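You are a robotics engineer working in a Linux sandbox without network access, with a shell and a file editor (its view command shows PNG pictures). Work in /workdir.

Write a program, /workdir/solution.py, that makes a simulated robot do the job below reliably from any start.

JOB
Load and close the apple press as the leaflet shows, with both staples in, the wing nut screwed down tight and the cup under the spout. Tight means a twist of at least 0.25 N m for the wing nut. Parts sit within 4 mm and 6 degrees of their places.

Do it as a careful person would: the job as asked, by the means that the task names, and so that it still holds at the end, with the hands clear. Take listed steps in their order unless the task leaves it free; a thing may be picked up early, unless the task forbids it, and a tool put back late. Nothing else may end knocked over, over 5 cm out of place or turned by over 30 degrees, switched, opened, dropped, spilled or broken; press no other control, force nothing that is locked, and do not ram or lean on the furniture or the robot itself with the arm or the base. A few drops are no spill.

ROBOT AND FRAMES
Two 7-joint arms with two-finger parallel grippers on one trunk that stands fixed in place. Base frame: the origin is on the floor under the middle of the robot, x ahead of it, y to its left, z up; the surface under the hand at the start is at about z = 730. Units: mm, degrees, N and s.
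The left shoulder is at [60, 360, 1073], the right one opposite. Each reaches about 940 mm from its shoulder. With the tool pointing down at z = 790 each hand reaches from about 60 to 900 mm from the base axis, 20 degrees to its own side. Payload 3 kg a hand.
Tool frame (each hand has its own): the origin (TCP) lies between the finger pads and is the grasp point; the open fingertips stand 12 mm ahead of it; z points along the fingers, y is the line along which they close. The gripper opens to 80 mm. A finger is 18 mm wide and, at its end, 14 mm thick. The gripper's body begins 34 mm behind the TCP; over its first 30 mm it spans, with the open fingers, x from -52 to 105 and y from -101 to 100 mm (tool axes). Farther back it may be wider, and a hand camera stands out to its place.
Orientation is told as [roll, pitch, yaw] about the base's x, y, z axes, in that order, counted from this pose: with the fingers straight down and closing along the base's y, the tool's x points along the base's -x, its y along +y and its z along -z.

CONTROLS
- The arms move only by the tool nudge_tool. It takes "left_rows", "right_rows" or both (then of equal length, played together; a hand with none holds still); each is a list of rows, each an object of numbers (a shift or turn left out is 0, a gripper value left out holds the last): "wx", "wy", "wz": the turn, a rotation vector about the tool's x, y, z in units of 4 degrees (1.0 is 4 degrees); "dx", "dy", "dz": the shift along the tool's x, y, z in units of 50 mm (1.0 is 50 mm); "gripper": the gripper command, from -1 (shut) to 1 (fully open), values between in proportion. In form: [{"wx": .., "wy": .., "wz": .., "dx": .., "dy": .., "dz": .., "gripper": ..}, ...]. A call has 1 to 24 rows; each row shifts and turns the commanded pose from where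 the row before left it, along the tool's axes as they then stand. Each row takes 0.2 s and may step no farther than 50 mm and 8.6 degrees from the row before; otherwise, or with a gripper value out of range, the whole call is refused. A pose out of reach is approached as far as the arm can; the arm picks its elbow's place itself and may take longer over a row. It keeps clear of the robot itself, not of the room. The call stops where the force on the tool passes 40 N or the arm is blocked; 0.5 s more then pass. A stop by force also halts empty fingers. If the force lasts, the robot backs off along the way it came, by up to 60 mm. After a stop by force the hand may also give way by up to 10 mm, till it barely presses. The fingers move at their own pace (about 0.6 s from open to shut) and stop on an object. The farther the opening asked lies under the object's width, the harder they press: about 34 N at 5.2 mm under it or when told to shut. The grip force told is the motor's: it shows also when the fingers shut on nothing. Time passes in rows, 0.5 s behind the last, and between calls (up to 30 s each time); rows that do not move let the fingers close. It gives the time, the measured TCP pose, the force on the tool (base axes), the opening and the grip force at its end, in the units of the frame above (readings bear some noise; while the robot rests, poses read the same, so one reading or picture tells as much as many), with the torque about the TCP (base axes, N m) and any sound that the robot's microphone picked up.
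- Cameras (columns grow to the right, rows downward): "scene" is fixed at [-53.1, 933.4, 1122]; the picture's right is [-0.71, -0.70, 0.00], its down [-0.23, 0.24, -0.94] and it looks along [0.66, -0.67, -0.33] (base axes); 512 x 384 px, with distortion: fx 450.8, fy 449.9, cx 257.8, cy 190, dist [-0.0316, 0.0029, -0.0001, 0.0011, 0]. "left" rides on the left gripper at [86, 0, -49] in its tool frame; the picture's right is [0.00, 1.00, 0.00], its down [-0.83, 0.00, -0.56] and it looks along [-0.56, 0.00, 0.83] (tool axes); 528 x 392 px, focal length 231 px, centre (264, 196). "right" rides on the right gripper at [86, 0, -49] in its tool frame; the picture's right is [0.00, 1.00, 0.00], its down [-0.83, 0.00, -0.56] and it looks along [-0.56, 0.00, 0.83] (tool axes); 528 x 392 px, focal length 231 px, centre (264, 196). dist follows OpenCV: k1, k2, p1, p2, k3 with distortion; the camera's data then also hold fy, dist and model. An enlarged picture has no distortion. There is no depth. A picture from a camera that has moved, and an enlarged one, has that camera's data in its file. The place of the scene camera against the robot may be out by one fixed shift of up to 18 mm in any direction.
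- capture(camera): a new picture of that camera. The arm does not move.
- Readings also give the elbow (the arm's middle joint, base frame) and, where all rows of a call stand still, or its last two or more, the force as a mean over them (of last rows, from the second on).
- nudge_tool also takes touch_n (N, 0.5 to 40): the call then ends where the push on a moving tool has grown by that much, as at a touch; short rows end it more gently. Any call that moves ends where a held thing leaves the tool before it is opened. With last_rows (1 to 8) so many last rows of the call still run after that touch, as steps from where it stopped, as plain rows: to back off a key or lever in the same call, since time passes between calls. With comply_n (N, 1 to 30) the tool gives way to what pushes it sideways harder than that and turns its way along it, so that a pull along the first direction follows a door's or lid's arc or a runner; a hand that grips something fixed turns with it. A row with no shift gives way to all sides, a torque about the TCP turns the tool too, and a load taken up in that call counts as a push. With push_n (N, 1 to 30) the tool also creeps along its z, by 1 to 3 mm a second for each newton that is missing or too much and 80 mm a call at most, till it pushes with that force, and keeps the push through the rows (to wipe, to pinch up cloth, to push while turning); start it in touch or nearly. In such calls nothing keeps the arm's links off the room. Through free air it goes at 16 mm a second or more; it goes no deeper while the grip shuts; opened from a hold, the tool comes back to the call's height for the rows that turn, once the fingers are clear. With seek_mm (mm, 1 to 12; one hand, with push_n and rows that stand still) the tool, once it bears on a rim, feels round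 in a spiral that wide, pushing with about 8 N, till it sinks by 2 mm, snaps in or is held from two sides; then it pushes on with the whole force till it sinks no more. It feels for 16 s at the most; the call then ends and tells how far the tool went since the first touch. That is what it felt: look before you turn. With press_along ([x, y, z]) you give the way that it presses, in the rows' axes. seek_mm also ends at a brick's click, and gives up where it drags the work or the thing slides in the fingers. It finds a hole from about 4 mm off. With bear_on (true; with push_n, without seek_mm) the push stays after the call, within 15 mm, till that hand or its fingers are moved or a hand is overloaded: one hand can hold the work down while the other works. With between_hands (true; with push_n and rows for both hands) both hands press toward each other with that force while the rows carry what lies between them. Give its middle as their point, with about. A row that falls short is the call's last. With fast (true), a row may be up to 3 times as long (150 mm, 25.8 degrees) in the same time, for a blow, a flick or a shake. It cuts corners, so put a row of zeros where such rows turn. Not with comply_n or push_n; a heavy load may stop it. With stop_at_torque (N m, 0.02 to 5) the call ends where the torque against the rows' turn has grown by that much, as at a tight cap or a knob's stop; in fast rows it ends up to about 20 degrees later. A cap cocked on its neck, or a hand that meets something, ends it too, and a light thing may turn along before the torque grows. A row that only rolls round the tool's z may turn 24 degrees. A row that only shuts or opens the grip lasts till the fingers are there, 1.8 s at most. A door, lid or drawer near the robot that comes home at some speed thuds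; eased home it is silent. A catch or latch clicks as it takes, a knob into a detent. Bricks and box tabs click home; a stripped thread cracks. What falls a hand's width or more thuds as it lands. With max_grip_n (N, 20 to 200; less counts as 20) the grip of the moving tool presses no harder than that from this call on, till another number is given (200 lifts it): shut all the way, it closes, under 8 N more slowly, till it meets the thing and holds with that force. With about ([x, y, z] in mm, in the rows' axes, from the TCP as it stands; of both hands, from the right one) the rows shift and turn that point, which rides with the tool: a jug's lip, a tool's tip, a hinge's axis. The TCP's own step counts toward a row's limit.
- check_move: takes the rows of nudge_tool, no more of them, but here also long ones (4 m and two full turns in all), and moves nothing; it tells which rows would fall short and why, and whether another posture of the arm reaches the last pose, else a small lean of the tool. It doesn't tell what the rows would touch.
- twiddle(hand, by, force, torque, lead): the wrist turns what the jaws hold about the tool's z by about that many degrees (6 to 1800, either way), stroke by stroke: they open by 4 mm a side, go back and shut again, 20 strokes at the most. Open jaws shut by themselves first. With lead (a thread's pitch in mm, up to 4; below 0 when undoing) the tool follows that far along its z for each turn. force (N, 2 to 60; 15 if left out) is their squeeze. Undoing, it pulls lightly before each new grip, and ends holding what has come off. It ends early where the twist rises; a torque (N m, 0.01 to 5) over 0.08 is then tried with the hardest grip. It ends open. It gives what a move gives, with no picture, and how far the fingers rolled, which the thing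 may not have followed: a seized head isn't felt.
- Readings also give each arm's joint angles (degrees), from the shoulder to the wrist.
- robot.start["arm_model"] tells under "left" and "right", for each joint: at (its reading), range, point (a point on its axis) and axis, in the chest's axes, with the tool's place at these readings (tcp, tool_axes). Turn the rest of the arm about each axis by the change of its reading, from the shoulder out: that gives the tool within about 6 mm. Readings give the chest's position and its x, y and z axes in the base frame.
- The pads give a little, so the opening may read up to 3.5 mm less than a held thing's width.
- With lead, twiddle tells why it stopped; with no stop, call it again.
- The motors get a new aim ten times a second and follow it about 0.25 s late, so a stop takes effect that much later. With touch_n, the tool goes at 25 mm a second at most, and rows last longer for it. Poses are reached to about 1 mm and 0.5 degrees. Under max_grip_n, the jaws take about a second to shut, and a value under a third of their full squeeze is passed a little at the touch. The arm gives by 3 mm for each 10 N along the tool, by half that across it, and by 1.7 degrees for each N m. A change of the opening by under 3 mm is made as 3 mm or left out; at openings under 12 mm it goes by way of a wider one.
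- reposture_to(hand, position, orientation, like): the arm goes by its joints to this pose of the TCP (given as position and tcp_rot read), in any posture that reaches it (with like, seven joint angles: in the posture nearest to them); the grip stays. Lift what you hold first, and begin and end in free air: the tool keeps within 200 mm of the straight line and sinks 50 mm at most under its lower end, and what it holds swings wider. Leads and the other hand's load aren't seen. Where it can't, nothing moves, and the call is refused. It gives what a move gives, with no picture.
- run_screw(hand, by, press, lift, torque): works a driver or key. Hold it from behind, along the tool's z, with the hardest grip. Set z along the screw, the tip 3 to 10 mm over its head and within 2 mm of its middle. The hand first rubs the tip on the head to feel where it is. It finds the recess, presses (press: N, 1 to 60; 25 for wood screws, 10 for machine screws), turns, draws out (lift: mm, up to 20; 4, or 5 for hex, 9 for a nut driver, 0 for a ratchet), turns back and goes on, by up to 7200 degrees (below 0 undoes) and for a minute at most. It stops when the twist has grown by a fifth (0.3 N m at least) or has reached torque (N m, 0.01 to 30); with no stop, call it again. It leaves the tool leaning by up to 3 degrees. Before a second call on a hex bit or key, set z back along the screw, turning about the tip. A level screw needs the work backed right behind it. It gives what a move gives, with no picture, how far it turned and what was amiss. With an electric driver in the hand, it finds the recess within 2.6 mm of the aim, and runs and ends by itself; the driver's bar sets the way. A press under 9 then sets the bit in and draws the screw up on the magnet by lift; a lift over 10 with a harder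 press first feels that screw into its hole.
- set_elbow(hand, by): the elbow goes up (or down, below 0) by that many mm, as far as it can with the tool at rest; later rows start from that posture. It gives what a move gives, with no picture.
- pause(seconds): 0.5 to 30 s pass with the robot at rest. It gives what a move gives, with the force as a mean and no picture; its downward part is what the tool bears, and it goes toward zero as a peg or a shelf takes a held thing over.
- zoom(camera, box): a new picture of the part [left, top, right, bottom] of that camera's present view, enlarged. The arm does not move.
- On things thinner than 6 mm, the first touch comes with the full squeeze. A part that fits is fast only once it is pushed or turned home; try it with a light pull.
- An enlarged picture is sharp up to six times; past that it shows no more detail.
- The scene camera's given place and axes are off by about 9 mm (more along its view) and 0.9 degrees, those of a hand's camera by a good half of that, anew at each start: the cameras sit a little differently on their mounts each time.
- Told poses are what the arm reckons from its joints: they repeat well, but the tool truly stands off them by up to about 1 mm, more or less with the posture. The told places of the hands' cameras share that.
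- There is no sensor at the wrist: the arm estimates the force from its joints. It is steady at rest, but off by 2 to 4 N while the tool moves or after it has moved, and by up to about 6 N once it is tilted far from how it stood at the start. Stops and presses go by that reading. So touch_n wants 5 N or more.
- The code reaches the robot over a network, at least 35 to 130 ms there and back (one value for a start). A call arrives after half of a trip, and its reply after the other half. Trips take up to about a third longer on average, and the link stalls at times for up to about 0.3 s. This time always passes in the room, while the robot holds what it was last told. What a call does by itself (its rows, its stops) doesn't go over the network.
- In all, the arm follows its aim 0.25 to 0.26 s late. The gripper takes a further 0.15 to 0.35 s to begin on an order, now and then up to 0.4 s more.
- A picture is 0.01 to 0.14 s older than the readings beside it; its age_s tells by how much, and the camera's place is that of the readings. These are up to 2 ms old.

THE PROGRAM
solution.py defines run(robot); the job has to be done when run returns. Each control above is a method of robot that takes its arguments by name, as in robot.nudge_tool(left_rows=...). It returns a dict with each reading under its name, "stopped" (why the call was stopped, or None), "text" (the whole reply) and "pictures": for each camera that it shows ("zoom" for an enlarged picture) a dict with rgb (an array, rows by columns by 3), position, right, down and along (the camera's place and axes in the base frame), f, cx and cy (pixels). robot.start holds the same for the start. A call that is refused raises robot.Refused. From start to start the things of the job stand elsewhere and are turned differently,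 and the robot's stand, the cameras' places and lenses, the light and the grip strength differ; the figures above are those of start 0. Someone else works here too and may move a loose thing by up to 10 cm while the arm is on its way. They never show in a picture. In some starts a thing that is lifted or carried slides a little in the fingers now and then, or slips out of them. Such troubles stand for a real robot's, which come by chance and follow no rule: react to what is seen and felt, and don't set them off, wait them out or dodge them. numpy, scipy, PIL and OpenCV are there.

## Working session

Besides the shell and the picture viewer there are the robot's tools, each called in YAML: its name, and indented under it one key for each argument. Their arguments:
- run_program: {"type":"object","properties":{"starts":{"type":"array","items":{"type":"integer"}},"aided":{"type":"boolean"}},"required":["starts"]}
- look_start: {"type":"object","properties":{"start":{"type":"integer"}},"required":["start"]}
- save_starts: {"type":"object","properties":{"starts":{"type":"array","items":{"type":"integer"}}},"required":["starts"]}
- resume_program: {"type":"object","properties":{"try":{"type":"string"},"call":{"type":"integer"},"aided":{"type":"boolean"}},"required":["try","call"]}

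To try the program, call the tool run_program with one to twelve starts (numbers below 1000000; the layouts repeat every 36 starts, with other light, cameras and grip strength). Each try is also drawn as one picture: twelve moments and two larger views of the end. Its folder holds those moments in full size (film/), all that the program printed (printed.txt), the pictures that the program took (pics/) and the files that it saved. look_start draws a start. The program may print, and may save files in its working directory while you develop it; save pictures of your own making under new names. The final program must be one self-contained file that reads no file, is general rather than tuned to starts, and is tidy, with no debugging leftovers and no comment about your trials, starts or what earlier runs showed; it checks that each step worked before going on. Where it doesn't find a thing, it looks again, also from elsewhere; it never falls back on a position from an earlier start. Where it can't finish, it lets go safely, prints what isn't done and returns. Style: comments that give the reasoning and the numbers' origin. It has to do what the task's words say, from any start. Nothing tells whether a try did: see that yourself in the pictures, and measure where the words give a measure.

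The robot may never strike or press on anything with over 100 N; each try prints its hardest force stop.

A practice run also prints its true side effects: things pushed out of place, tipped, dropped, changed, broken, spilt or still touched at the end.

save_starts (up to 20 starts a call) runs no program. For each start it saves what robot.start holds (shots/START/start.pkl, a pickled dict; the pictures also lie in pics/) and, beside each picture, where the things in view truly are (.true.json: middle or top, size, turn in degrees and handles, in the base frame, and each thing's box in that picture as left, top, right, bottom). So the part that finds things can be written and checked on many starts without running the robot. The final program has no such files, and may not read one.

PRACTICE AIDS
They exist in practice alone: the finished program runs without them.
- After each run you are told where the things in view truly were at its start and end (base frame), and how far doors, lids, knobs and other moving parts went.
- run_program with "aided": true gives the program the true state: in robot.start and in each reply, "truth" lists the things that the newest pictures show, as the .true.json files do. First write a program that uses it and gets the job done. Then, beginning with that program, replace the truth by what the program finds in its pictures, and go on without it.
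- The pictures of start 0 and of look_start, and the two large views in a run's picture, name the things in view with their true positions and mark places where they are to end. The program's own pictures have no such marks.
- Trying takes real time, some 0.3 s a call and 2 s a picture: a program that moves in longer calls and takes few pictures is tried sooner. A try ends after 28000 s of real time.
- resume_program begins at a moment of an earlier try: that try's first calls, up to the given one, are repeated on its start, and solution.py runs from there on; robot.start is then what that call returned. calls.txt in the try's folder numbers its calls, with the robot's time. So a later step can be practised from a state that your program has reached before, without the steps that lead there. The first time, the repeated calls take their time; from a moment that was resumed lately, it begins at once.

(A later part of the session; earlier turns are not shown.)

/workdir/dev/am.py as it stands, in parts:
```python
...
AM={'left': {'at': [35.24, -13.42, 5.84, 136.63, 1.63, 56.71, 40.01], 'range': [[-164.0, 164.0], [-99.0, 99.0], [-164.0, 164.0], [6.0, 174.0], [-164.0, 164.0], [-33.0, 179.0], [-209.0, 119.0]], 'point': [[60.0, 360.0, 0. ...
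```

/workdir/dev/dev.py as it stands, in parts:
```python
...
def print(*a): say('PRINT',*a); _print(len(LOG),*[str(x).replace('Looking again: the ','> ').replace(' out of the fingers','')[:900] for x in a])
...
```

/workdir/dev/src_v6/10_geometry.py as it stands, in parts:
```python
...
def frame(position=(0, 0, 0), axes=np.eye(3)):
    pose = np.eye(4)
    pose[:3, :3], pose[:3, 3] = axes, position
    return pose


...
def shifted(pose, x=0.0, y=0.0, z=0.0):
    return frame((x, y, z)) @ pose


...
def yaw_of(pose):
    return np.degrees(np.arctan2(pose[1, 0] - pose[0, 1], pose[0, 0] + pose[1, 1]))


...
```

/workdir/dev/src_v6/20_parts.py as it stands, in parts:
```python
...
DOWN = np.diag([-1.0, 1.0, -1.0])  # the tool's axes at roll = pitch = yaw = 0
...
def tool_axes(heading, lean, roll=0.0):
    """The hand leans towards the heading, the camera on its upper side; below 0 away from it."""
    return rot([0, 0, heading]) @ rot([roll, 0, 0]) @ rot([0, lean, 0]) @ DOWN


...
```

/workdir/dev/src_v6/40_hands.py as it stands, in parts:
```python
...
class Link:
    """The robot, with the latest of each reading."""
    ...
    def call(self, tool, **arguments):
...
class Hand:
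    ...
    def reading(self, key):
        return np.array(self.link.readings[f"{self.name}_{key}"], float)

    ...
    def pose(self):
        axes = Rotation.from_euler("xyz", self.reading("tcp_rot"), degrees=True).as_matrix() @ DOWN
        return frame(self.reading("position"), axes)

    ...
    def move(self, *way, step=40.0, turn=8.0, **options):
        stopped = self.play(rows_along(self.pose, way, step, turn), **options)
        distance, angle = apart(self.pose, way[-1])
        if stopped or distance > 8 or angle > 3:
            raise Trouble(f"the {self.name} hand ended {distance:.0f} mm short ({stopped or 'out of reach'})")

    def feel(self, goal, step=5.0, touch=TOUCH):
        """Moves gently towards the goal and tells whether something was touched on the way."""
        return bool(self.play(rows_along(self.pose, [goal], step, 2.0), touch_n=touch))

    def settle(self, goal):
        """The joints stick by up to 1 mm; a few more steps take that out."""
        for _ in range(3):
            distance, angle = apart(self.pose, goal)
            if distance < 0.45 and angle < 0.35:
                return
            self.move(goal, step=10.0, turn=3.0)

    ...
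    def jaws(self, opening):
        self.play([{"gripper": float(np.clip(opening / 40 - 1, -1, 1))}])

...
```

```bash
cd /workdir; cat dev/build.sh; cat > dev/x.py <<'EOF'

def run(robot):
    robot.start['arm_model']=AM
    link=Link(robot); h=Hand(link,'right'); f=lambda v:np.round(np.array(v,float),1).tolist(); ims=[]
    def plate():
        r=link.call('capture',camera='right'); ims.append(r['pictures']['right']['rgb']); return [(t['centre'],t['tilt']) for t in r['truth'] if t['name']=='thrust plate']
    c=np.array(plate()[0][0]); c[2]=730; print(f(h.reading('tcp_rot')),f(h.joints))
    hd=yaw_of(h.pose@frame(axes=DOWN)); hd=0 if abs(hd)<100 else 180; s=1 if hd==0 else -1
    def tool(a,z,roll,deep=5.5): return frame(c+[0,a,z],tool_axes(hd,0,roll*s))@frame((0,40*s,deep-12))
    h.jaws(80); h.move(shifted(h.pose,z=30)); h.move(tool(-56,80,40)); h.move(tool(-56,24,40)); print(h.feel(tool(-56,10,40),step=1.5),f(h.pose[:3,3]-tool(-56,14.4,40)[:3,3])); h.settle(tool(-56,14.4,40)); print(plate())
    h.move(tool(-42,14.4,40),step=2.); print(plate())
    for th in (6,12,18,24,28,34,42,50,60,72,84,96,108,120):
        t=np.radians(th)
        a,z=(17-61*np.cos(t)+14.4*np.sin(t),61*np.sin(t)+14.4*np.cos(t)) if th<28 else (47.6-88*np.cos(t),88*np.sin(t))
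        roll=min(40+0.7*th,60)
        h.move(tool(a+2+min(th,45)/6,z,roll,5.5+np.clip((th-45)/3,0,8)),step=3.,turn=2.); print(th,plate(),f(h.reading('wrist_force')))
    cv2.imwrite('m.png',np.vstack([np.hstack(ims[i:i+4]) for i in (1,5,9,13)])[::2,::2,::-1])
EOF
./dev/build.sh dev/am.py dev/x.py; tail -3 runs/033_start151/calls.txt; sed -n 95,99p runs/030_start151/calls.txt
```

```text
#!/bin/bash
cd /workdir; cat dev/src/*.py > dev/press.py; cat dev/press.py "$@" > solution.py; python3 -m py_compile solution.py
123 218.9 s capture
124 220.5 s nudge_tool
125 220.6 s capture
95 194.7 s check_move
96 195.5 s nudge_tool
97 195.6 s capture
98 196.5 s nudge_tool
99 199.3 s nudge_tool
```

resume_program:
  try: "030_start151"
  call: 97
  aided: true

```text
start 151: the program ran to its end; ended at 232 s after 40 calls; force stops 0; side effects: none; picture: runs/040_start151/film.png
truly, at the start (base frame, mm): press stand middle [585.0, 135.0, 854.0], turned -90.0 degrees; basket half middle [378.0, 217.0, 774.0], turned -103.0 degrees; pomace bag middle [773.0, 344.0, 767.0], turned 75.0 degrees; press board middle [640.0, -149.0, 744.0], turned -86.0 degrees; basket staple middle [701.0, 645.0, 764.0], turned -69.0 degrees; press block middle [321.0, -80.0, 741.0], turned -110.0 degrees; press block middle [432.0, -206.0, 741.0], turned -90.0 degrees; basket half middle [564.0, 418.0, 774.0], turned -66.0 degrees; pomace bag middle [832.0, 595.0, 767.0], turned -31.0 degrees; press board middle [747.0, -149.0, 744.0], turned -97.0 degrees; basket staple middle [643.0, 623.0, 764.0], turned -69.0 degrees; press block middle [517.0, -115.0, 741.0], turned 132.0 degrees; press block middle [497.0, -272.0, 741.0], turned 92.0 degrees; thrust plate middle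 [659.0, -289.0, 740.0], turned -95.0 degrees; juice cup middle [309.0, 528.0, 752.0], turned 26.0 degrees; wing nut middle [766.0, -333.0, 745.0], turned 120.0 degrees
truly, at the end (base frame, mm): 
[-0.1, 0.3, -88.7] [43.3, 31.3, -44.3, 132.7, 44.3, 31.7, 52.4]
True [0.2, -0.6, -1.5]
[([566.0, -438.0, 740.0], 180)]
[([566.0, -434.0, 740.0], 179)]
6 [([566.0, -431.0, 741.0], 175)] [-0.7, -1.6, 1.2]
12 [([566.0, -429.0, 743.0], 169)] [-0.1, -0.5, 2.1]
18 [([567.0, -427.0, 745.0], 161)] [-0.1, -1.1, 1.9]
24 [([568.0, -425.0, 746.0], 153)] [0.3, -1.5, 1.5]
28 [([568.0, -423.0, 747.0], 152)] [0.7, -1.3, 2.2]
34 [([568.0, -419.0, 751.0], 146)] [-1.0, -1.8, 2.4]
42 [([577.0, -417.0, 740.0], 180)] [-0.3, -2.2, 2.7]
50 [] [-0.9, -2.5, 2.5]
60 [] [-1.0, -1.5, 2.4]
72 [] [-1.0, -1.2, 3.1]
84 [] [-0.1, -1.4, 2.1]
96 [] [-0.1, -1.4, 2.7]
108 [] [-0.4, -1.8, 3.1]
120 [] [0.4, -1.5, 3.2]
```

```bash
cd /workdir && diff -r dev/src dev/src_v6 && echo same && cat dev/build.sh && ./dev/build.sh && wc solution.py
```

```text
same
#!/bin/bash
cd /workdir; cat dev/src/*.py > dev/press.py; cat dev/press.py "$@" > solution.py; python3 -m py_compile solution.py
  2304  14811 119423 solution.py
```

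```bash
cd /workdir && cat dev/src/10_geometry.py dev/src/20_parts.py
```

```text
"""Loads and closes the apple press with two arms, guided by the hand cameras.

The parts are found in a survey of the table and measured by fitting solid models to
the edges in the pictures. A planner picks hand and grip for each part; the screw
stands high above most places, so the hand mostly has to lean. A part that no grip
takes straight to its place is put down on a free spot first. Each part is looked at
before the grip, in the hand, and in its place. Units: mm, degrees, N.
"""
import itertools
from collections import Counter
from contextlib import suppress
from dataclasses import dataclass, replace
from functools import cache, cached_property

import cv2
import numpy as np
from numpy.linalg import inv, norm
from scipy.ndimage import maximum_filter1d
from scipy.spatial import ConvexHull, cKDTree
from scipy.spatial.transform import Rotation

HANDS = ("left", "right")
TABLE = 730.0  # height of the table, from the task


class Trouble(Exception):
    """A step did not work. The text tells what was seen or felt; thing is what to take another look at."""

    def __init__(self, text, thing=None):
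        super().__init__(text)
        self.thing = thing


class Lost(Trouble):
    """A thing has to be looked for anew."""

    def __init__(self, thing, how="is no longer where it was"):
        super().__init__(f"the {thing.kind.name} {how}", thing)


def besides(things, *left_out):
    return [thing for thing in things if thing not in left_out]


# ---------------------------------------------------------------- frames and solids

def rot(vector):
    return Rotation.from_rotvec(vector, degrees=True).as_matrix()


def rotvec(matrix):
    return Rotation.from_matrix(matrix).as_rotvec(degrees=True)


def frame(position=(0, 0, 0), axes=np.eye(3)):
    pose = np.eye(4)
    pose[:3, :3], pose[:3, 3] = axes, position
    return pose


def upright(x, y, z, yaw):
    return frame((x, y, z), rot([0, 0, yaw]))


def twist(step):
    """The frame for three shifts and three turns."""
    return frame(step[:3], rot(step[3:6]))


def apply(pose, points):
    return np.asarray(points, float) @ pose[:3, :3].T + pose[:3, 3]


def shifted(pose, x=0.0, y=0.0, z=0.0):
    return frame((x, y, z)) @ pose


def at_height(pose, z):
    return shifted(pose, z=z - pose[2, 3])


def yaw_of(pose):
    return np.degrees(np.arctan2(pose[1, 0] - pose[0, 1], pose[0, 0] + pose[1, 1]))


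def tilt_of(pose):
    return np.degrees(np.arccos(np.clip(pose[2, 2], -1, 1)))


def wrap(angle, period=360.0):
    return (angle + period / 2) % period - period / 2


def between(start, end, share):
    turn = rot(share * rotvec(end[:3, :3] @ start[:3, :3].T))
    return frame(start[:3, 3] + share * (end[:3, 3] - start[:3, 3]), turn @ start[:3, :3])


def apart(first, second):
    """Distance and angle between two frames."""
    return norm(first[:3, 3] - second[:3, 3]), norm(rotvec(first[:3, :3].T @ second[:3, :3]))


def box(x0, x1, y0, y1, z0, z1):
    return np.array(list(itertools.product((x0, x1), (y0, y1), (z0, z1))), float)


def arc(radius, z, first, last, count, x=0.0, y=0.0):
    angle = np.radians(np.linspace(first, last, count))
    return np.c_[x + radius * np.cos(angle), y + radius * np.sin(angle), np.full(count, float(z))]


def circle(radius, z, x=0.0, y=0.0, count=36):
    return arc(radius, z, 0, 360 - 360 / count, count, x, y)


def lathe(profile, x=0.0, y=0.0, count=36):
    return np.vstack([circle(radius, z, x, y, count) for radius, z in profile])


def segment(radius, chord, z, count=19):
    """The outline of the part of a disc that lies beyond y = chord."""
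    first = np.degrees(np.arcsin(chord / radius))
    return arc(radius, z, first, 180 - first, count)


class Solid:
    """The convex hull of some points; a plain one hides things but shows no edges."""

    def __init__(self, points, plain=False):
        hull = ConvexHull(points)
        faces = hull.equations
        self.corners = hull.points[hull.vertices]
        self.triangles = hull.points[hull.simplices]
        self.planes = faces[np.unique(np.round(faces, 4), axis=0, return_index=True)[1]]
        self.middle = self.corners.mean(0)
        self.radius = norm(self.corners - self.middle, axis=1).max()
        edges = [[*hull.points[np.delete(hull.simplices[i], k)], faces[i, :3], faces[j, :3]]
                 for i in range(len(faces)) for k, j in enumerate(hull.neighbors[i])
                 if j > i and faces[i, :3] @ faces[j, :3] < 0.99999 and not plain]
        self.edges = np.array(edges).reshape(-1, 4, 3)  # two ends, two face normals

    def surface(self, gap):
        """Points all over the solid, about gap apart."""
        points = []
        for a, b, c in self.triangles:
            count = int(np.ceil(max(norm(a - b), norm(b - c), norm(c - a)) / gap)) * 2
            i, j = np.tril_indices(count + 1)
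            points.append(a + np.outer(i, b - a) / count + np.outer(j, c - b) / count)
        points = np.vstack([self.corners] + points)
        keep = np.unique(np.round(points / gap), axis=0, return_index=True)[1]
        return points[np.union1d(keep, np.arange(len(self.corners)))]


class Shape:
    """Convex solids, and closed lines drawn on their level faces (holes, rims, the cup's ring)."""

    def __init__(self, solids, lines=()):
        self.solids = solids
        self.corners = np.vstack([solid.corners for solid in solids])
        self.middle = (self.corners.min(0) + self.corners.max(0)) / 2
        self.radius = norm(self.corners - self.middle, axis=1).max()
        drawn = [np.stack([line, np.roll(line, 1, 0), 0 * line + [0, 0, 1], 0 * line], 1) for line in lines]
        self.edges = np.vstack([solid.edges for solid in solids] + drawn)

    def surface(self, gap):
        return np.vstack([solid.surface(gap) for solid in self.solids])

    def reach(self, eye, rays, swell):
        """How far each ray from the eye gets before it meets the shape, grown by swell."""
        reach = np.full(len(rays), np.inf)
        for solid in self.solids:
            middle = solid.middle - eye
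            near = np.flatnonzero(middle @ middle - (rays @ middle) ** 2 < (solid.radius + 5) ** 2)
            if len(near):
                slope = rays[near] @ solid.planes[:, :3].T + 1e-12
                cuts = (swell - solid.planes[:, :3] @ eye - solid.planes[:, 3]) / slope
                enters = np.where(slope < 0, cuts, 0).max(1)
                leaves = np.where(slope > 0, cuts, np.inf).min(1)
                reach[near] = np.minimum(reach[near], np.where(enters < leaves, enters, np.inf))
        return reach

    def outline(self, eye, gap):
        """Points on the silhouette and the creases in sight, with their directions.

        They are gap radians apart as seen from the eye, or more where that gives over 600.
        """
        a, b, first, second = self.edges.transpose(1, 0, 2)
        front, back = ((eye - a) * first).sum(1) > 0, ((eye - a) * second).sum(1) > 0
        shown = (front != back) | (front & ((first * second).sum(1) < 0.5))
        a, b = a[shown], b[shown]
        length = norm(np.cross(a - eye, b - eye), axis=1) / (((a + b) / 2 - eye) ** 2).sum(1)
        ends = np.cumsum(length)
        along = np.arange(gap / 2, ends[-1], max(gap, ends[-1] / 600))
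        k = np.searchsorted(ends, along)
        points = b[k] - (b - a)[k] * ((ends[k] - along) / length[k])[:, None]
        distance = norm(points - eye, axis=1)
        seen = self.reach(eye, (points - eye) / distance[:, None], -0.15) > distance - 0.4
        return points[seen], ((b - a) / norm(b - a, axis=1)[:, None])[k[seen]]

    def holds(self, points, swell):
        """Which points lie in the shape, grown by swell."""
        return np.any([(points @ solid.planes[:, :3].T + solid.planes[:, 3]).max(-1) < swell
                       for solid in self.solids], 0)

# ---------------------------------------------------------------- the parts
# Sizes are measured in enlarged pictures of the parts. Each frame lies on the part's
# foot; for half-round parts in the middle of the full circle, the part towards +y.
# The stand's frame lies on the table under the screw, x towards the spout.

BASE_TOP, SPOUT_FOOT, TRAY_FLOOR, DISC_TOP, SCREW_TOP = 18.0, 70.4, 76.0, 80.0, 248.0
BAG_HEIGHT, BASKET_HEIGHT, LUG_TOP = 74.0, 88.0, 74.0
BOARD_THICKNESS, BLOCK_HEIGHT, PLATE_HEIGHT = 12.0, 22.0, 20.0
STAVE_PITCH, HOLE_X, HOLE_Y, RING_X = 16.15, 95.0, 12.0, 146.0
PRONG, HOLDER_TOP, HOLDER_SEAT = 30.0, 34.0, 31.0


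def stand_shape(plain=False):
    return Shape([Solid(box(-109.2, 189.4, -109.4, 109.4, 0, BASE_TOP - 0.6), plain),
                  Solid(lathe([(103, 72), (103, 89.8)], count=48), plain),
                  Solid(box(102, 129, -12, 12, SPOUT_FOOT, 89.8), plain),
                  Solid(lathe([(7.9, DISC_TOP), (7.9, SCREW_TOP - 2.5), (6, SCREW_TOP - 0.5)], count=20))],
                 [circle(radius, BASE_TOP + 0.4, RING_X) for radius in (28.7, 31.3)] + [circle(98.9, 90, count=48)])


def bag_shape():
    profile = [(66.2, 18.2, 0), (71.4, 14.4, 6), (72.1, 14.8, 20), (71.9, 15.1, 66), (70.1, 16.1, 71), (66.1, 18.1, 74),
               (60, 21, BAG_HEIGHT + 0.5)]
    return Shape([Solid(np.vstack([segment(*ring) for ring in profile]) * [0.979, 1, 1])])


def basket_shape():
    staves = [Solid(apply(upright(0, 0, 0, 90 + k * STAVE_PITCH), box(75.3, 83, -8.6, 8.6, 0, BASKET_HEIGHT - 0.2)))
              for k in range(-5, 6)]
    lugs = [Solid(box(83, 103.8, 4.1, 19.7, 58, LUG_TOP) * [side, 1, 1]) for side in (1, -1)]
    return Shape(staves + lugs, [circle(3.5, LUG_TOP + 0.2, side * HOLE_X, HOLE_Y, 16) for side in (1, -1)])


def staple_shape():
    prongs = [Solid(lathe([(1.1, 0), (2.4, 5), (2.4, PRONG + 1)], y=side * 11.6, count=12)) for side in (1, -1)]
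    return Shape(prongs + [Solid(box(-3.5, 3.5, -15.6, 15.6, PRONG + 0.9, PRONG + 6)),
                           Solid(box(-1.9, 1.9, -10.7, 10.7, PRONG + 6, PRONG + 30))])


def holder_shape():
    return Shape([Solid(box(-18, 18, -55, 55, 0, HOLDER_TOP - 0.5)), Solid(box(-28, 28, -60, 60, 0, 2.5))])


def board_shape():
    plank = np.vstack([segment(73.8, 2.2, z) for z in (0, BOARD_THICKNESS - 0.4)])
    return Shape([Solid(plank), Solid(box(-19.6, 19.6, 34.4, 48.5, BOARD_THICKNESS - 0.4, 27.2))])


def block_shape():
    return Shape([Solid(box(-11.7, 11.7, -49.5, 49.5, 0, BLOCK_HEIGHT - 0.4))])


def plate_shape():
    return Shape([Solid(lathe([(44.1, 0), (44.1, 5.6)])), Solid(lathe([(17, 5.6), (17, PLATE_HEIGHT)]))],
                 [circle(8.8, PLATE_HEIGHT + 0.2)])


def nut_shape():
    wings = [Solid(lathe([(radius, side * a), (radius, side * b)], count=16)[:, [2, 0, 1]] + [0, 0, 18])
             for side in (1, -1) for radius, a, b in ((5.6, 17, 45), (8.4, 45, 58))]
    return Shape([Solid(lathe([(18, 0), (18, 30)]))] + wings, [circle(8, 30.2)])


def cup_shape():
    return Shape([Solid(lathe([(22.9, 0), (27.1, 44.5)]))], [circle(23.9, 44.7)])


def leaflet_shape():
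    # An A3 card that leans back on a prop; x runs along its lower edge, y backwards.
    return Shape([Solid(np.vstack([box(-211, 211, -88, -86, 0, 0), box(-211, 211, 58, 60, 258, 258)])),
                  Solid(np.vstack([box(-200, 200, -80, 88, 0, 0), box(-200, 200, 56, 57, 248, 248)]), plain=True)])


# ---------------------------------------------------------------- the gripper and its grips

DOWN = np.diag([-1.0, 1.0, -1.0])  # the tool's axes at roll = pitch = yaw = 0
CAMERA = frame((86, 0, -49), Rotation.from_matrix([[0, -0.827, -0.562], [1, 0, 0], [0, -0.562, 0.827]]).as_matrix())
SIGHT = rot([0, -24, 0])[:, 2]  # the middle of what the camera sees past the fingers

# Tool frame; from the task's figures and from pictures taken by the other hand.
# A finger's y counts from its pad.
FINGER = Shape([Solid(box(-8.6, 8.6, 0, 9.5, -6, 9.6)), Solid(box(-8.6, 8.6, 9.6, 14.5, -6, 9.6)),
                Solid(np.vstack([box(-8.6, 8.6, 8.4, 15.9, -6, -6), box(-11, 11, 17.5, 25, -23.4, -23.4)])),
                Solid(box(-11, 11, 12.5, 25, -40, -23.4), plain=True)])
HOUSING = Shape([Solid(np.vstack([box(-19, 19, -102, 101, -35, -35), box(-25, 25, -104, 101, -112, -112)])),
                 Solid(box(-52, -28, -17, 17, -77, -40)),
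                 Solid(box(74, 108, -14, 14, -70, -33)),
                 Solid(np.vstack([box(74, 80, -5, 5, -68, -56), box(22, 28, -5, 5, -108, -96)])),
                 Solid(lathe([(46, -105), (46, -260)], count=12)),
                 Solid(box(-40, 40, -90, -40, -152, -108))])
FINGER_POINTS = np.vstack([FINGER.surface(4), Solid(box(-9, 9, 0, 14, 9, 12)).surface(4)])  # it touches 12 mm ahead
HOUSING_POINTS = HOUSING.surface(9)


def finger_points(opening):
    one = FINGER_POINTS + [0, opening / 2, 0]
    return np.vstack([one, one * [1, -1, 1]])


def in_hand(points, opening, swell):
    """Which points, in the tool's frame, lie in the gripper, grown by swell."""
    folded = np.c_[points[:, 0], np.abs(points[:, 1]) - opening / 2, points[:, 2]]
    return HOUSING.holds(points, swell) | FINGER.holds(folded, swell)


def tool_axes(heading, lean, roll=0.0):
    """The hand leans towards the heading, the camera on its upper side; below 0 away from it."""
    return rot([0, 0, heading]) @ rot([roll, 0, 0]) @ rot([0, lean, 0]) @ DOWN


class Grip:
    """A way to hold a part: the tool's frame in the part's. Low cost means a surer hold.

    A grip that is rolled or skewed against the part's faces, which may themselves slant, gets to more
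    places. The part may then turn between the pads, so such a grip is not exact: it only serves to move it aside.
    """

    def __init__(self, x, y, tip, heading, lean, width, cost=0.0, roll=0.0, skew=0.0, exact=True, slant=0.0):
        # tip is the height of the fingers' lowest corner: 12 mm ahead of the TCP, 9 mm aside.
        depth = 12 * np.cos(np.radians(lean)) + 9 * abs(np.sin(np.radians(lean)))
        self.tool = frame((x, y, tip + depth), tool_axes(heading + skew, lean, slant + roll))
        self.width, self.lean, self.roll, self.skew, self.rest = width, lean, roll, skew, None
        self.span = width / np.cos(np.radians(skew)) + 18 * np.tan(np.radians([abs(skew), abs(roll)])).sum()
        self.exact = exact and not roll and not skew
        self.cost = cost + abs(lean) / 60 + abs(roll) / 8 + abs(skew) / 18

    def swung(self, pose):
        """Where a skewed grip may turn the part to while the jaws shut."""
        middle = apply(pose, self.tool[:3, 3])
        return frame(middle, rot([0, 0, self.skew])) @ frame(-middle) @ pose


def bag_grips():
    # Across the bag. At the press the inner finger has to pass the screw, hence off the middle.
    for x, heading, lean in itertools.product((0, 26, -26), (0, 180), (0, 15, -15, 25, -25, 35, 45)):
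        back = np.sqrt(72 ** 2 - max(abs(x) - 9, 0) ** 2)
        yield Grip(x, (15 + back) / 2, 46 + max(lean - 30, 0) / 4, heading, lean, back - 15, abs(x) / 40)
    # At the edge of the reach also nearer to an end, where the two faces are askew anyway.
    for x, heading, lean in itertools.product((0, 26, -26, 44, -44), (0, 180), (0, -30, 30, 45)):
        back, wedge = np.sqrt(72 ** 2 - x ** 2), np.degrees(np.arcsin(x / 72)) / 2
        for roll, skew in itertools.product((0, 12, -12, 22, -22), (0, 15, -15, 30, -30)):
            yield Grip(x, (15 + back) / 2, 54, heading, lean, back - 14, abs(x) / 25, roll, skew - wedge, exact=False)


def basket_grips():
    # On the top of one stave; the middle ones carry the half in balance. At the press
    # only 10 mm of it stand above the bag, so the shallow grip is for taking it from there.
    for k, flip, lean in itertools.product(range(-4, 5), (0, 180), (0, -25, 25, 45, 52)):
        x, y, _ = apply(upright(0, 0, 0, k * STAVE_PITCH), [0, 79.2, 0])
        for depth, cost in ((15, 0), (8.5, 2)):
            yield Grip(x, y, BASKET_HEIGHT - depth, k * STAVE_PITCH + flip, lean, 9, cost + 0.15 * k * k)


def staple_grips():
    # By the tab's narrow sides the gripper's long body passes beside the screw.
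    # The more the hand leans, the less of the prongs its camera sees.
    for (x, tip), heading, lean in itertools.product(((2, 11), (-2, 11), (0, 16)), (0, 180), (0, -15, -30, 20, 40)):
        yield Grip(x, 0, PRONG + tip, heading, lean, 22, max(lean, 0) / 40 + (tip - 11) / 20)
    for heading, lean in itertools.product((90, -90), (0, -25, 25, 45)):
        yield Grip(0, 0, PRONG + 11, heading, lean, 5, 1.0)
    # At the edge of the reach, to lay it down nearer by.
    for heading, lean in itertools.product(range(0, 360, 90), (-42, 58)):
        yield Grip(0, 0, PRONG + 13, heading, lean, 5 if heading % 180 else 22, 1.0, exact=False)


def board_grips():
    # By the handle, lengthwise or across.
    for flip, lean in itertools.product((0, 180), (0, -20, 20, -35, 35, 45)):
        yield Grip(0, 41.4, BOARD_THICKNESS + 2, 90 + flip, lean, 39.5)
        for x in (0, 10, -10):
            yield Grip(x, 41.4, BOARD_THICKNESS + 2, flip, lean, 14.5, 0.2 + abs(x) / 40)


def block_grips():
    # At 23 mm off the middle the inner finger has the most room between the screw and a board's handle.
    for y, heading, lean in itertools.product((0, 14, -14, 23, -23, 29, -29), (90, -90), (0, -24, 24, -35, 35, 45)):
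        yield Grip(0, y, 3, heading, lean, 24, abs(y) / 40)
    # Next to the press or the leaflet, the gripper's long body has to turn or tilt away.
    for y, heading, lean, side in itertools.product((0, 32, -32), (90, -90), (0, -35, 35), (1, -1)):
        for roll, skew in ((0, 30), (0, 45), (15, 0), (15, 30), (-15, 30)):
            yield Grip(0, y, 13 if roll else 3, heading, lean, 24, abs(y) / 40, side * roll, side * skew)


def plate_grips():
    for heading, lean in itertools.product(range(0, 360, 30), (0, -20, 20, 35)):
        yield Grip(0, 0, 7.5, heading, lean, 34)


def nut_grips():
    # By the hub; the wings pass out between the fingers up to 40 degrees askew.
    for flip, askew, tip in itertools.product((0, 180), (0, 20, -20, 40, -40), (9, 18)):
        for lean, roll in ((0, 0), (-25, 0), (25, 0), (0, 15), (0, -15)):
            yield Grip(0, 0, tip, flip + askew, lean, 36, abs(askew) / 50 + (tip - 9) / 20, roll, exact=not lean)


def cup_grips():
    # A high grip, a little off the middle, keeps the hand clearer of the spout.
    for heading in range(0, 360, 15):
        for lean in (0, -15, -28, -40, 20, 40, 58):
            yield Grip(0, 0, 19, heading, lean, 52.5)
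        for lean in (0, -10, -21):
            yield Grip(*rot([0, 0, heading])[:2, 0] * -5, 33, heading, lean, 53.5, 0.6)


def pinches(spots, tip, heading, width, slant=0.0, cost=0.0):
    """Grips on a part that has tipped over, at spots which leave room for the other hand."""
    return [Grip(x, y, tip, heading + flip, lean, width, cost, roll, skew, slant=slant * np.cos(np.radians(flip)))
            for (x, y), flip, lean in itertools.product(spots, (0, 180), (0, -20, 20, 40))
            for roll, skew in ((0, 0), (0, 25), (0, -25), (0, 45), (0, -45), (18, 0), (-18, 0))]


class Rest:
    """A way for a part to lie on something level; turn takes it there from upright.

    period is the turn about the vertical after which it looks the same, 0 if it is round, and
    levels are the heights at which its section is telling. The grips are given as it lies.
    """

    def __init__(self, shape, turn, period, levels, grips=()):
        axes = rot(turn)
        self.frame = frame((0, 0, -(shape.corners @ axes[2]).min()), axes)
        self.centred = shifted(self.frame, *-(axes @ shape.middle)[:2])
        self.period, self.yaws, self.levels = period, range(0, period or 10, 10), levels
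        self.choices = list(itertools.product(HANDS, grips := list(grips)))
        for grip in grips:
            grip.tool, grip.rest = inv(self.frame) @ grip.tool, self

    def at(self, x, y, z, yaw):
        """The part's frame when it lies like this, its middle over a point."""
        return upright(x, y, z, yaw) @ self.centred

    def tilt(self, pose):
        return tilt_of(pose @ inv(self.frame))


class Kind:
    """A sort of part. tint is its colour against the table's (see View.tints); its first rest is upright."""

    def __init__(self, name, shape, count, tint, upright_rest, *other_rests):
        self.name, self.shape, self.count, self.tint = name, shape, count, tint
        self.upright = Rest(shape, (0, 0, 0), *upright_rest)
        self.rests = [self.upright] + [Rest(shape, *rest) for rest in other_rests]
        self.points = shape.surface(9)
        self.core = np.vstack([0.6 * solid.surface(9) + 0.4 * solid.middle for solid in shape.solids])


FINGERTIP = Kind("finger", FINGER, 2, None, (360, ()))
GRIPPER = Kind("gripper", HOUSING, 2, None, (360, ()))
STAND = Kind("stand", stand_shape(), 1, (1.1, 0.18), (360, (17, 86)))
RING = Kind("ring", stand_shape(plain=True), 1, None, (360, ()))  # the stand, seen by the mark for the cup
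LEAFLET = Kind("leaflet", leaflet_shape(), 1, None, (360, (2,)))
LEAFLET.upright.yaws = range(-120, -55, 5)  # it faces its reader
HOLDER = Kind("staple holder", holder_shape(), 1, (0.23, 0.38), (180, (33,)))
BAG = Kind("bag", bag_shape(), 2, (0.12, 0.26), (360, (25, 62), bag_grips()),
           ((90, 0, 0), 360, (20,), pinches([(30, -37), (-30, -37)], 18, 0, BAG_HEIGHT)),
           ((-90, 0, 0), 360, (54,), pinches([(30, 37), (-30, 37)], 27, 0, BAG_HEIGHT)))
BASKET = Kind("basket half", basket_shape(), 2, (0.25, 0.25), (360, (40, 86), basket_grips()),
              ((-90, 0, 0), 360, (6, 72), pinches([(79, 25)], 64, 90, 10, 9) + pinches([(-79, 25)], 64, 90, 10, -9)),
              ((90, 0, 0), 360, (10, 74), pinches([(HOLE_X + 1, -66), (-HOLE_X - 1, -66)], 2, 0, 16)),
              ((0, 180, 0), 360, (40, 86), [grip for grip in basket_grips() if grip.cost < 1.1 and abs(grip.lean) < 50]))
STAPLE = Kind("staple", staple_shape(), 2, (0.25, 0.6), (180, (PRONG + 3,), staple_grips()),
              ((0, 90, 0), 360, (5,), pinches([(PRONG - 1, 0)], 1, 0, 31) + pinches([(14, 0)], 1, 0, 28, cost=1)
               + pinches([(PRONG + 20, 0)], 1, 0, 22, cost=1)))
BOARD = Kind("board", board_shape(), 2, (0.15, 0.29), (360, (11,), board_grips()),
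             ((154, 0, 0), 360, (22,), pinches([(0, -37)], 13, 0, 72, -13)))
BLOCK = Kind("block", block_shape(), 4, (0.25, 0.15), (180, (21,), block_grips()),
             ((0, 90, 0), 180, (23,), pinches([(11, 34), (11, -34)], 4, 90, BLOCK_HEIGHT)))
PLATE = Kind("thrust plate", plate_shape(), 1, (-0.55, 0.13), (0, (5,), plate_grips()),
             ((180, 0, 0), 0, (19,)))  # upside down it shows only its disc, which is wider than the jaws open
NUT = Kind("wing nut", nut_shape(), 1, (0.9, 0.08), (180, (18,), nut_grips()),
           ((90, 0, 0), 360, (18,), pinches([(33, -18), (-33, -18)], 7, 0, 11)
            + pinches([(0, -15)], 7, 0, 30) + pinches([(0, -1)], 7, 90, 36, cost=1)),
           ((180, 0, 0), 180, (12,), pinches([(33, 0), (-33, 0)], 2, 0, 11) + pinches([(0, 0)], 9, 0, 36)))
CUP = Kind("cup", cup_shape(), 1, (-0.02, -0.07), (0, (43,), cup_grips()),
           ((0, 84.6, 0), 360, (25,), pinches([(13, 0)], 14, 0, 49)),
           ((0, 180, 0), 0, (43,), [grip for heading in (0, 60, 120) for grip in pinches([(0, 0)], 27, heading, 48)]))


class Thing:
    """A part and where it is believed to be; place is set once it sits on the press."""

    def __init__(self, kind, pose):
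        self.kind, self.pose, self.place, self.detours = kind, pose, None, 0

    def middle(self):
        return apply(self.pose, self.kind.shape.middle)

    @property
    def rest(self):
        return min(self.kind.rests, key=lambda rest: rest.tilt(self.pose))

    def slack(self, shift):
        """The spread (see Body) if it may be off by about this much. What lies level is kept level."""
        turn, askew = min(shift, 60 * shift / self.kind.shape.radius), self.rest.tilt(self.pose) > 0.01
        return shift, shift, askew, askew, askew, turn if self.rest.period or askew else 0

    def reach(self, eye, rays):
        """How far each ray from the eye gets before it comes within 1 mm of the thing."""
        reach = np.full(len(rays), np.inf)
        near = norm(np.cross(rays, self.middle() - eye), axis=1) < self.kind.shape.radius + 1
        if near.any():
            reach[near] = self.kind.shape.reach(apply(inv(self.pose), eye), rays[near] @ self.pose[:3, :3], 1.0)
        return reach


def fingers_at(tool, opening):
    return [Thing(FINGERTIP, tool @ upright(0, 0, 0, yaw) @ frame((0, opening / 2, 0))) for yaw in (0, 180)]


class Place:
    """Where a part goes, in the stand's frame.

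    It comes in level from the offset entry, at the height rise above the place, and
    then sinks. It may stop short by fall: where the fingers find no room, or the thread begins.
    """

    def __init__(self, kind, pose, entry=(0, 0), rise=20.0, fall=0.0, period=None):
        self.kind, self.pose, self.entry, self.rise, self.fall = kind, pose, entry, rise, fall
        self.period = kind.upright.period if period is None else period

    def poses(self):
        return [self.pose @ upright(0, 0, 0, yaw) for yaw in range(0, 360, self.period or 30)]


def leaflet_steps():
    """The leaflet's steps 2 to 10; x and y are scaled off its view from above."""
    boards = DISC_TOP + BAG_HEIGHT
    lower = boards + BOARD_THICKNESS
    upper = lower + BLOCK_HEIGHT
    plate = upper + BLOCK_HEIGHT
    nut = plate + PLATE_HEIGHT
    sides = (1, -1)
    # The bags go a little further out, since the basket can only push them inwards.
    return [[Place(BAG, upright(0, 0.5 * s, DISC_TOP, 90 - 90 * s), (0, 45 * s), 25) for s in sides],
            [Place(BASKET, upright(0, 0, TRAY_FLOOR, 90 - 90 * s), (0, 60 * s), 30, fall=8) for s in sides],
            [Place(STAPLE, upright(HOLE_X * s, 0, TRAY_FLOOR + LUG_TOP - PRONG, 0), (15 * s, 0), PRONG + 8)
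             for s in sides],
            [Place(BOARD, upright(0, 0, boards, 90 - 90 * s), (0, 40 * s), 42) for s in sides],
            [Place(BLOCK, upright(40 * s, 0, lower, 0), (20 * s, 0), 28) for s in sides],
            [Place(BLOCK, upright(0, 30 * s, upper, 90), (0, 25 * s), 15) for s in sides],
            [Place(PLATE, upright(0, 0, plate, 0), rise=SCREW_TOP - plate + 8)],
            [Place(NUT, upright(0, 0, nut, 0), rise=SCREW_TOP - nut + 8, fall=SCREW_TOP - nut - 6, period=0)],
            [Place(CUP, upright(RING_X, 0, BASE_TOP, 0), (16, 0), 4)]]
```

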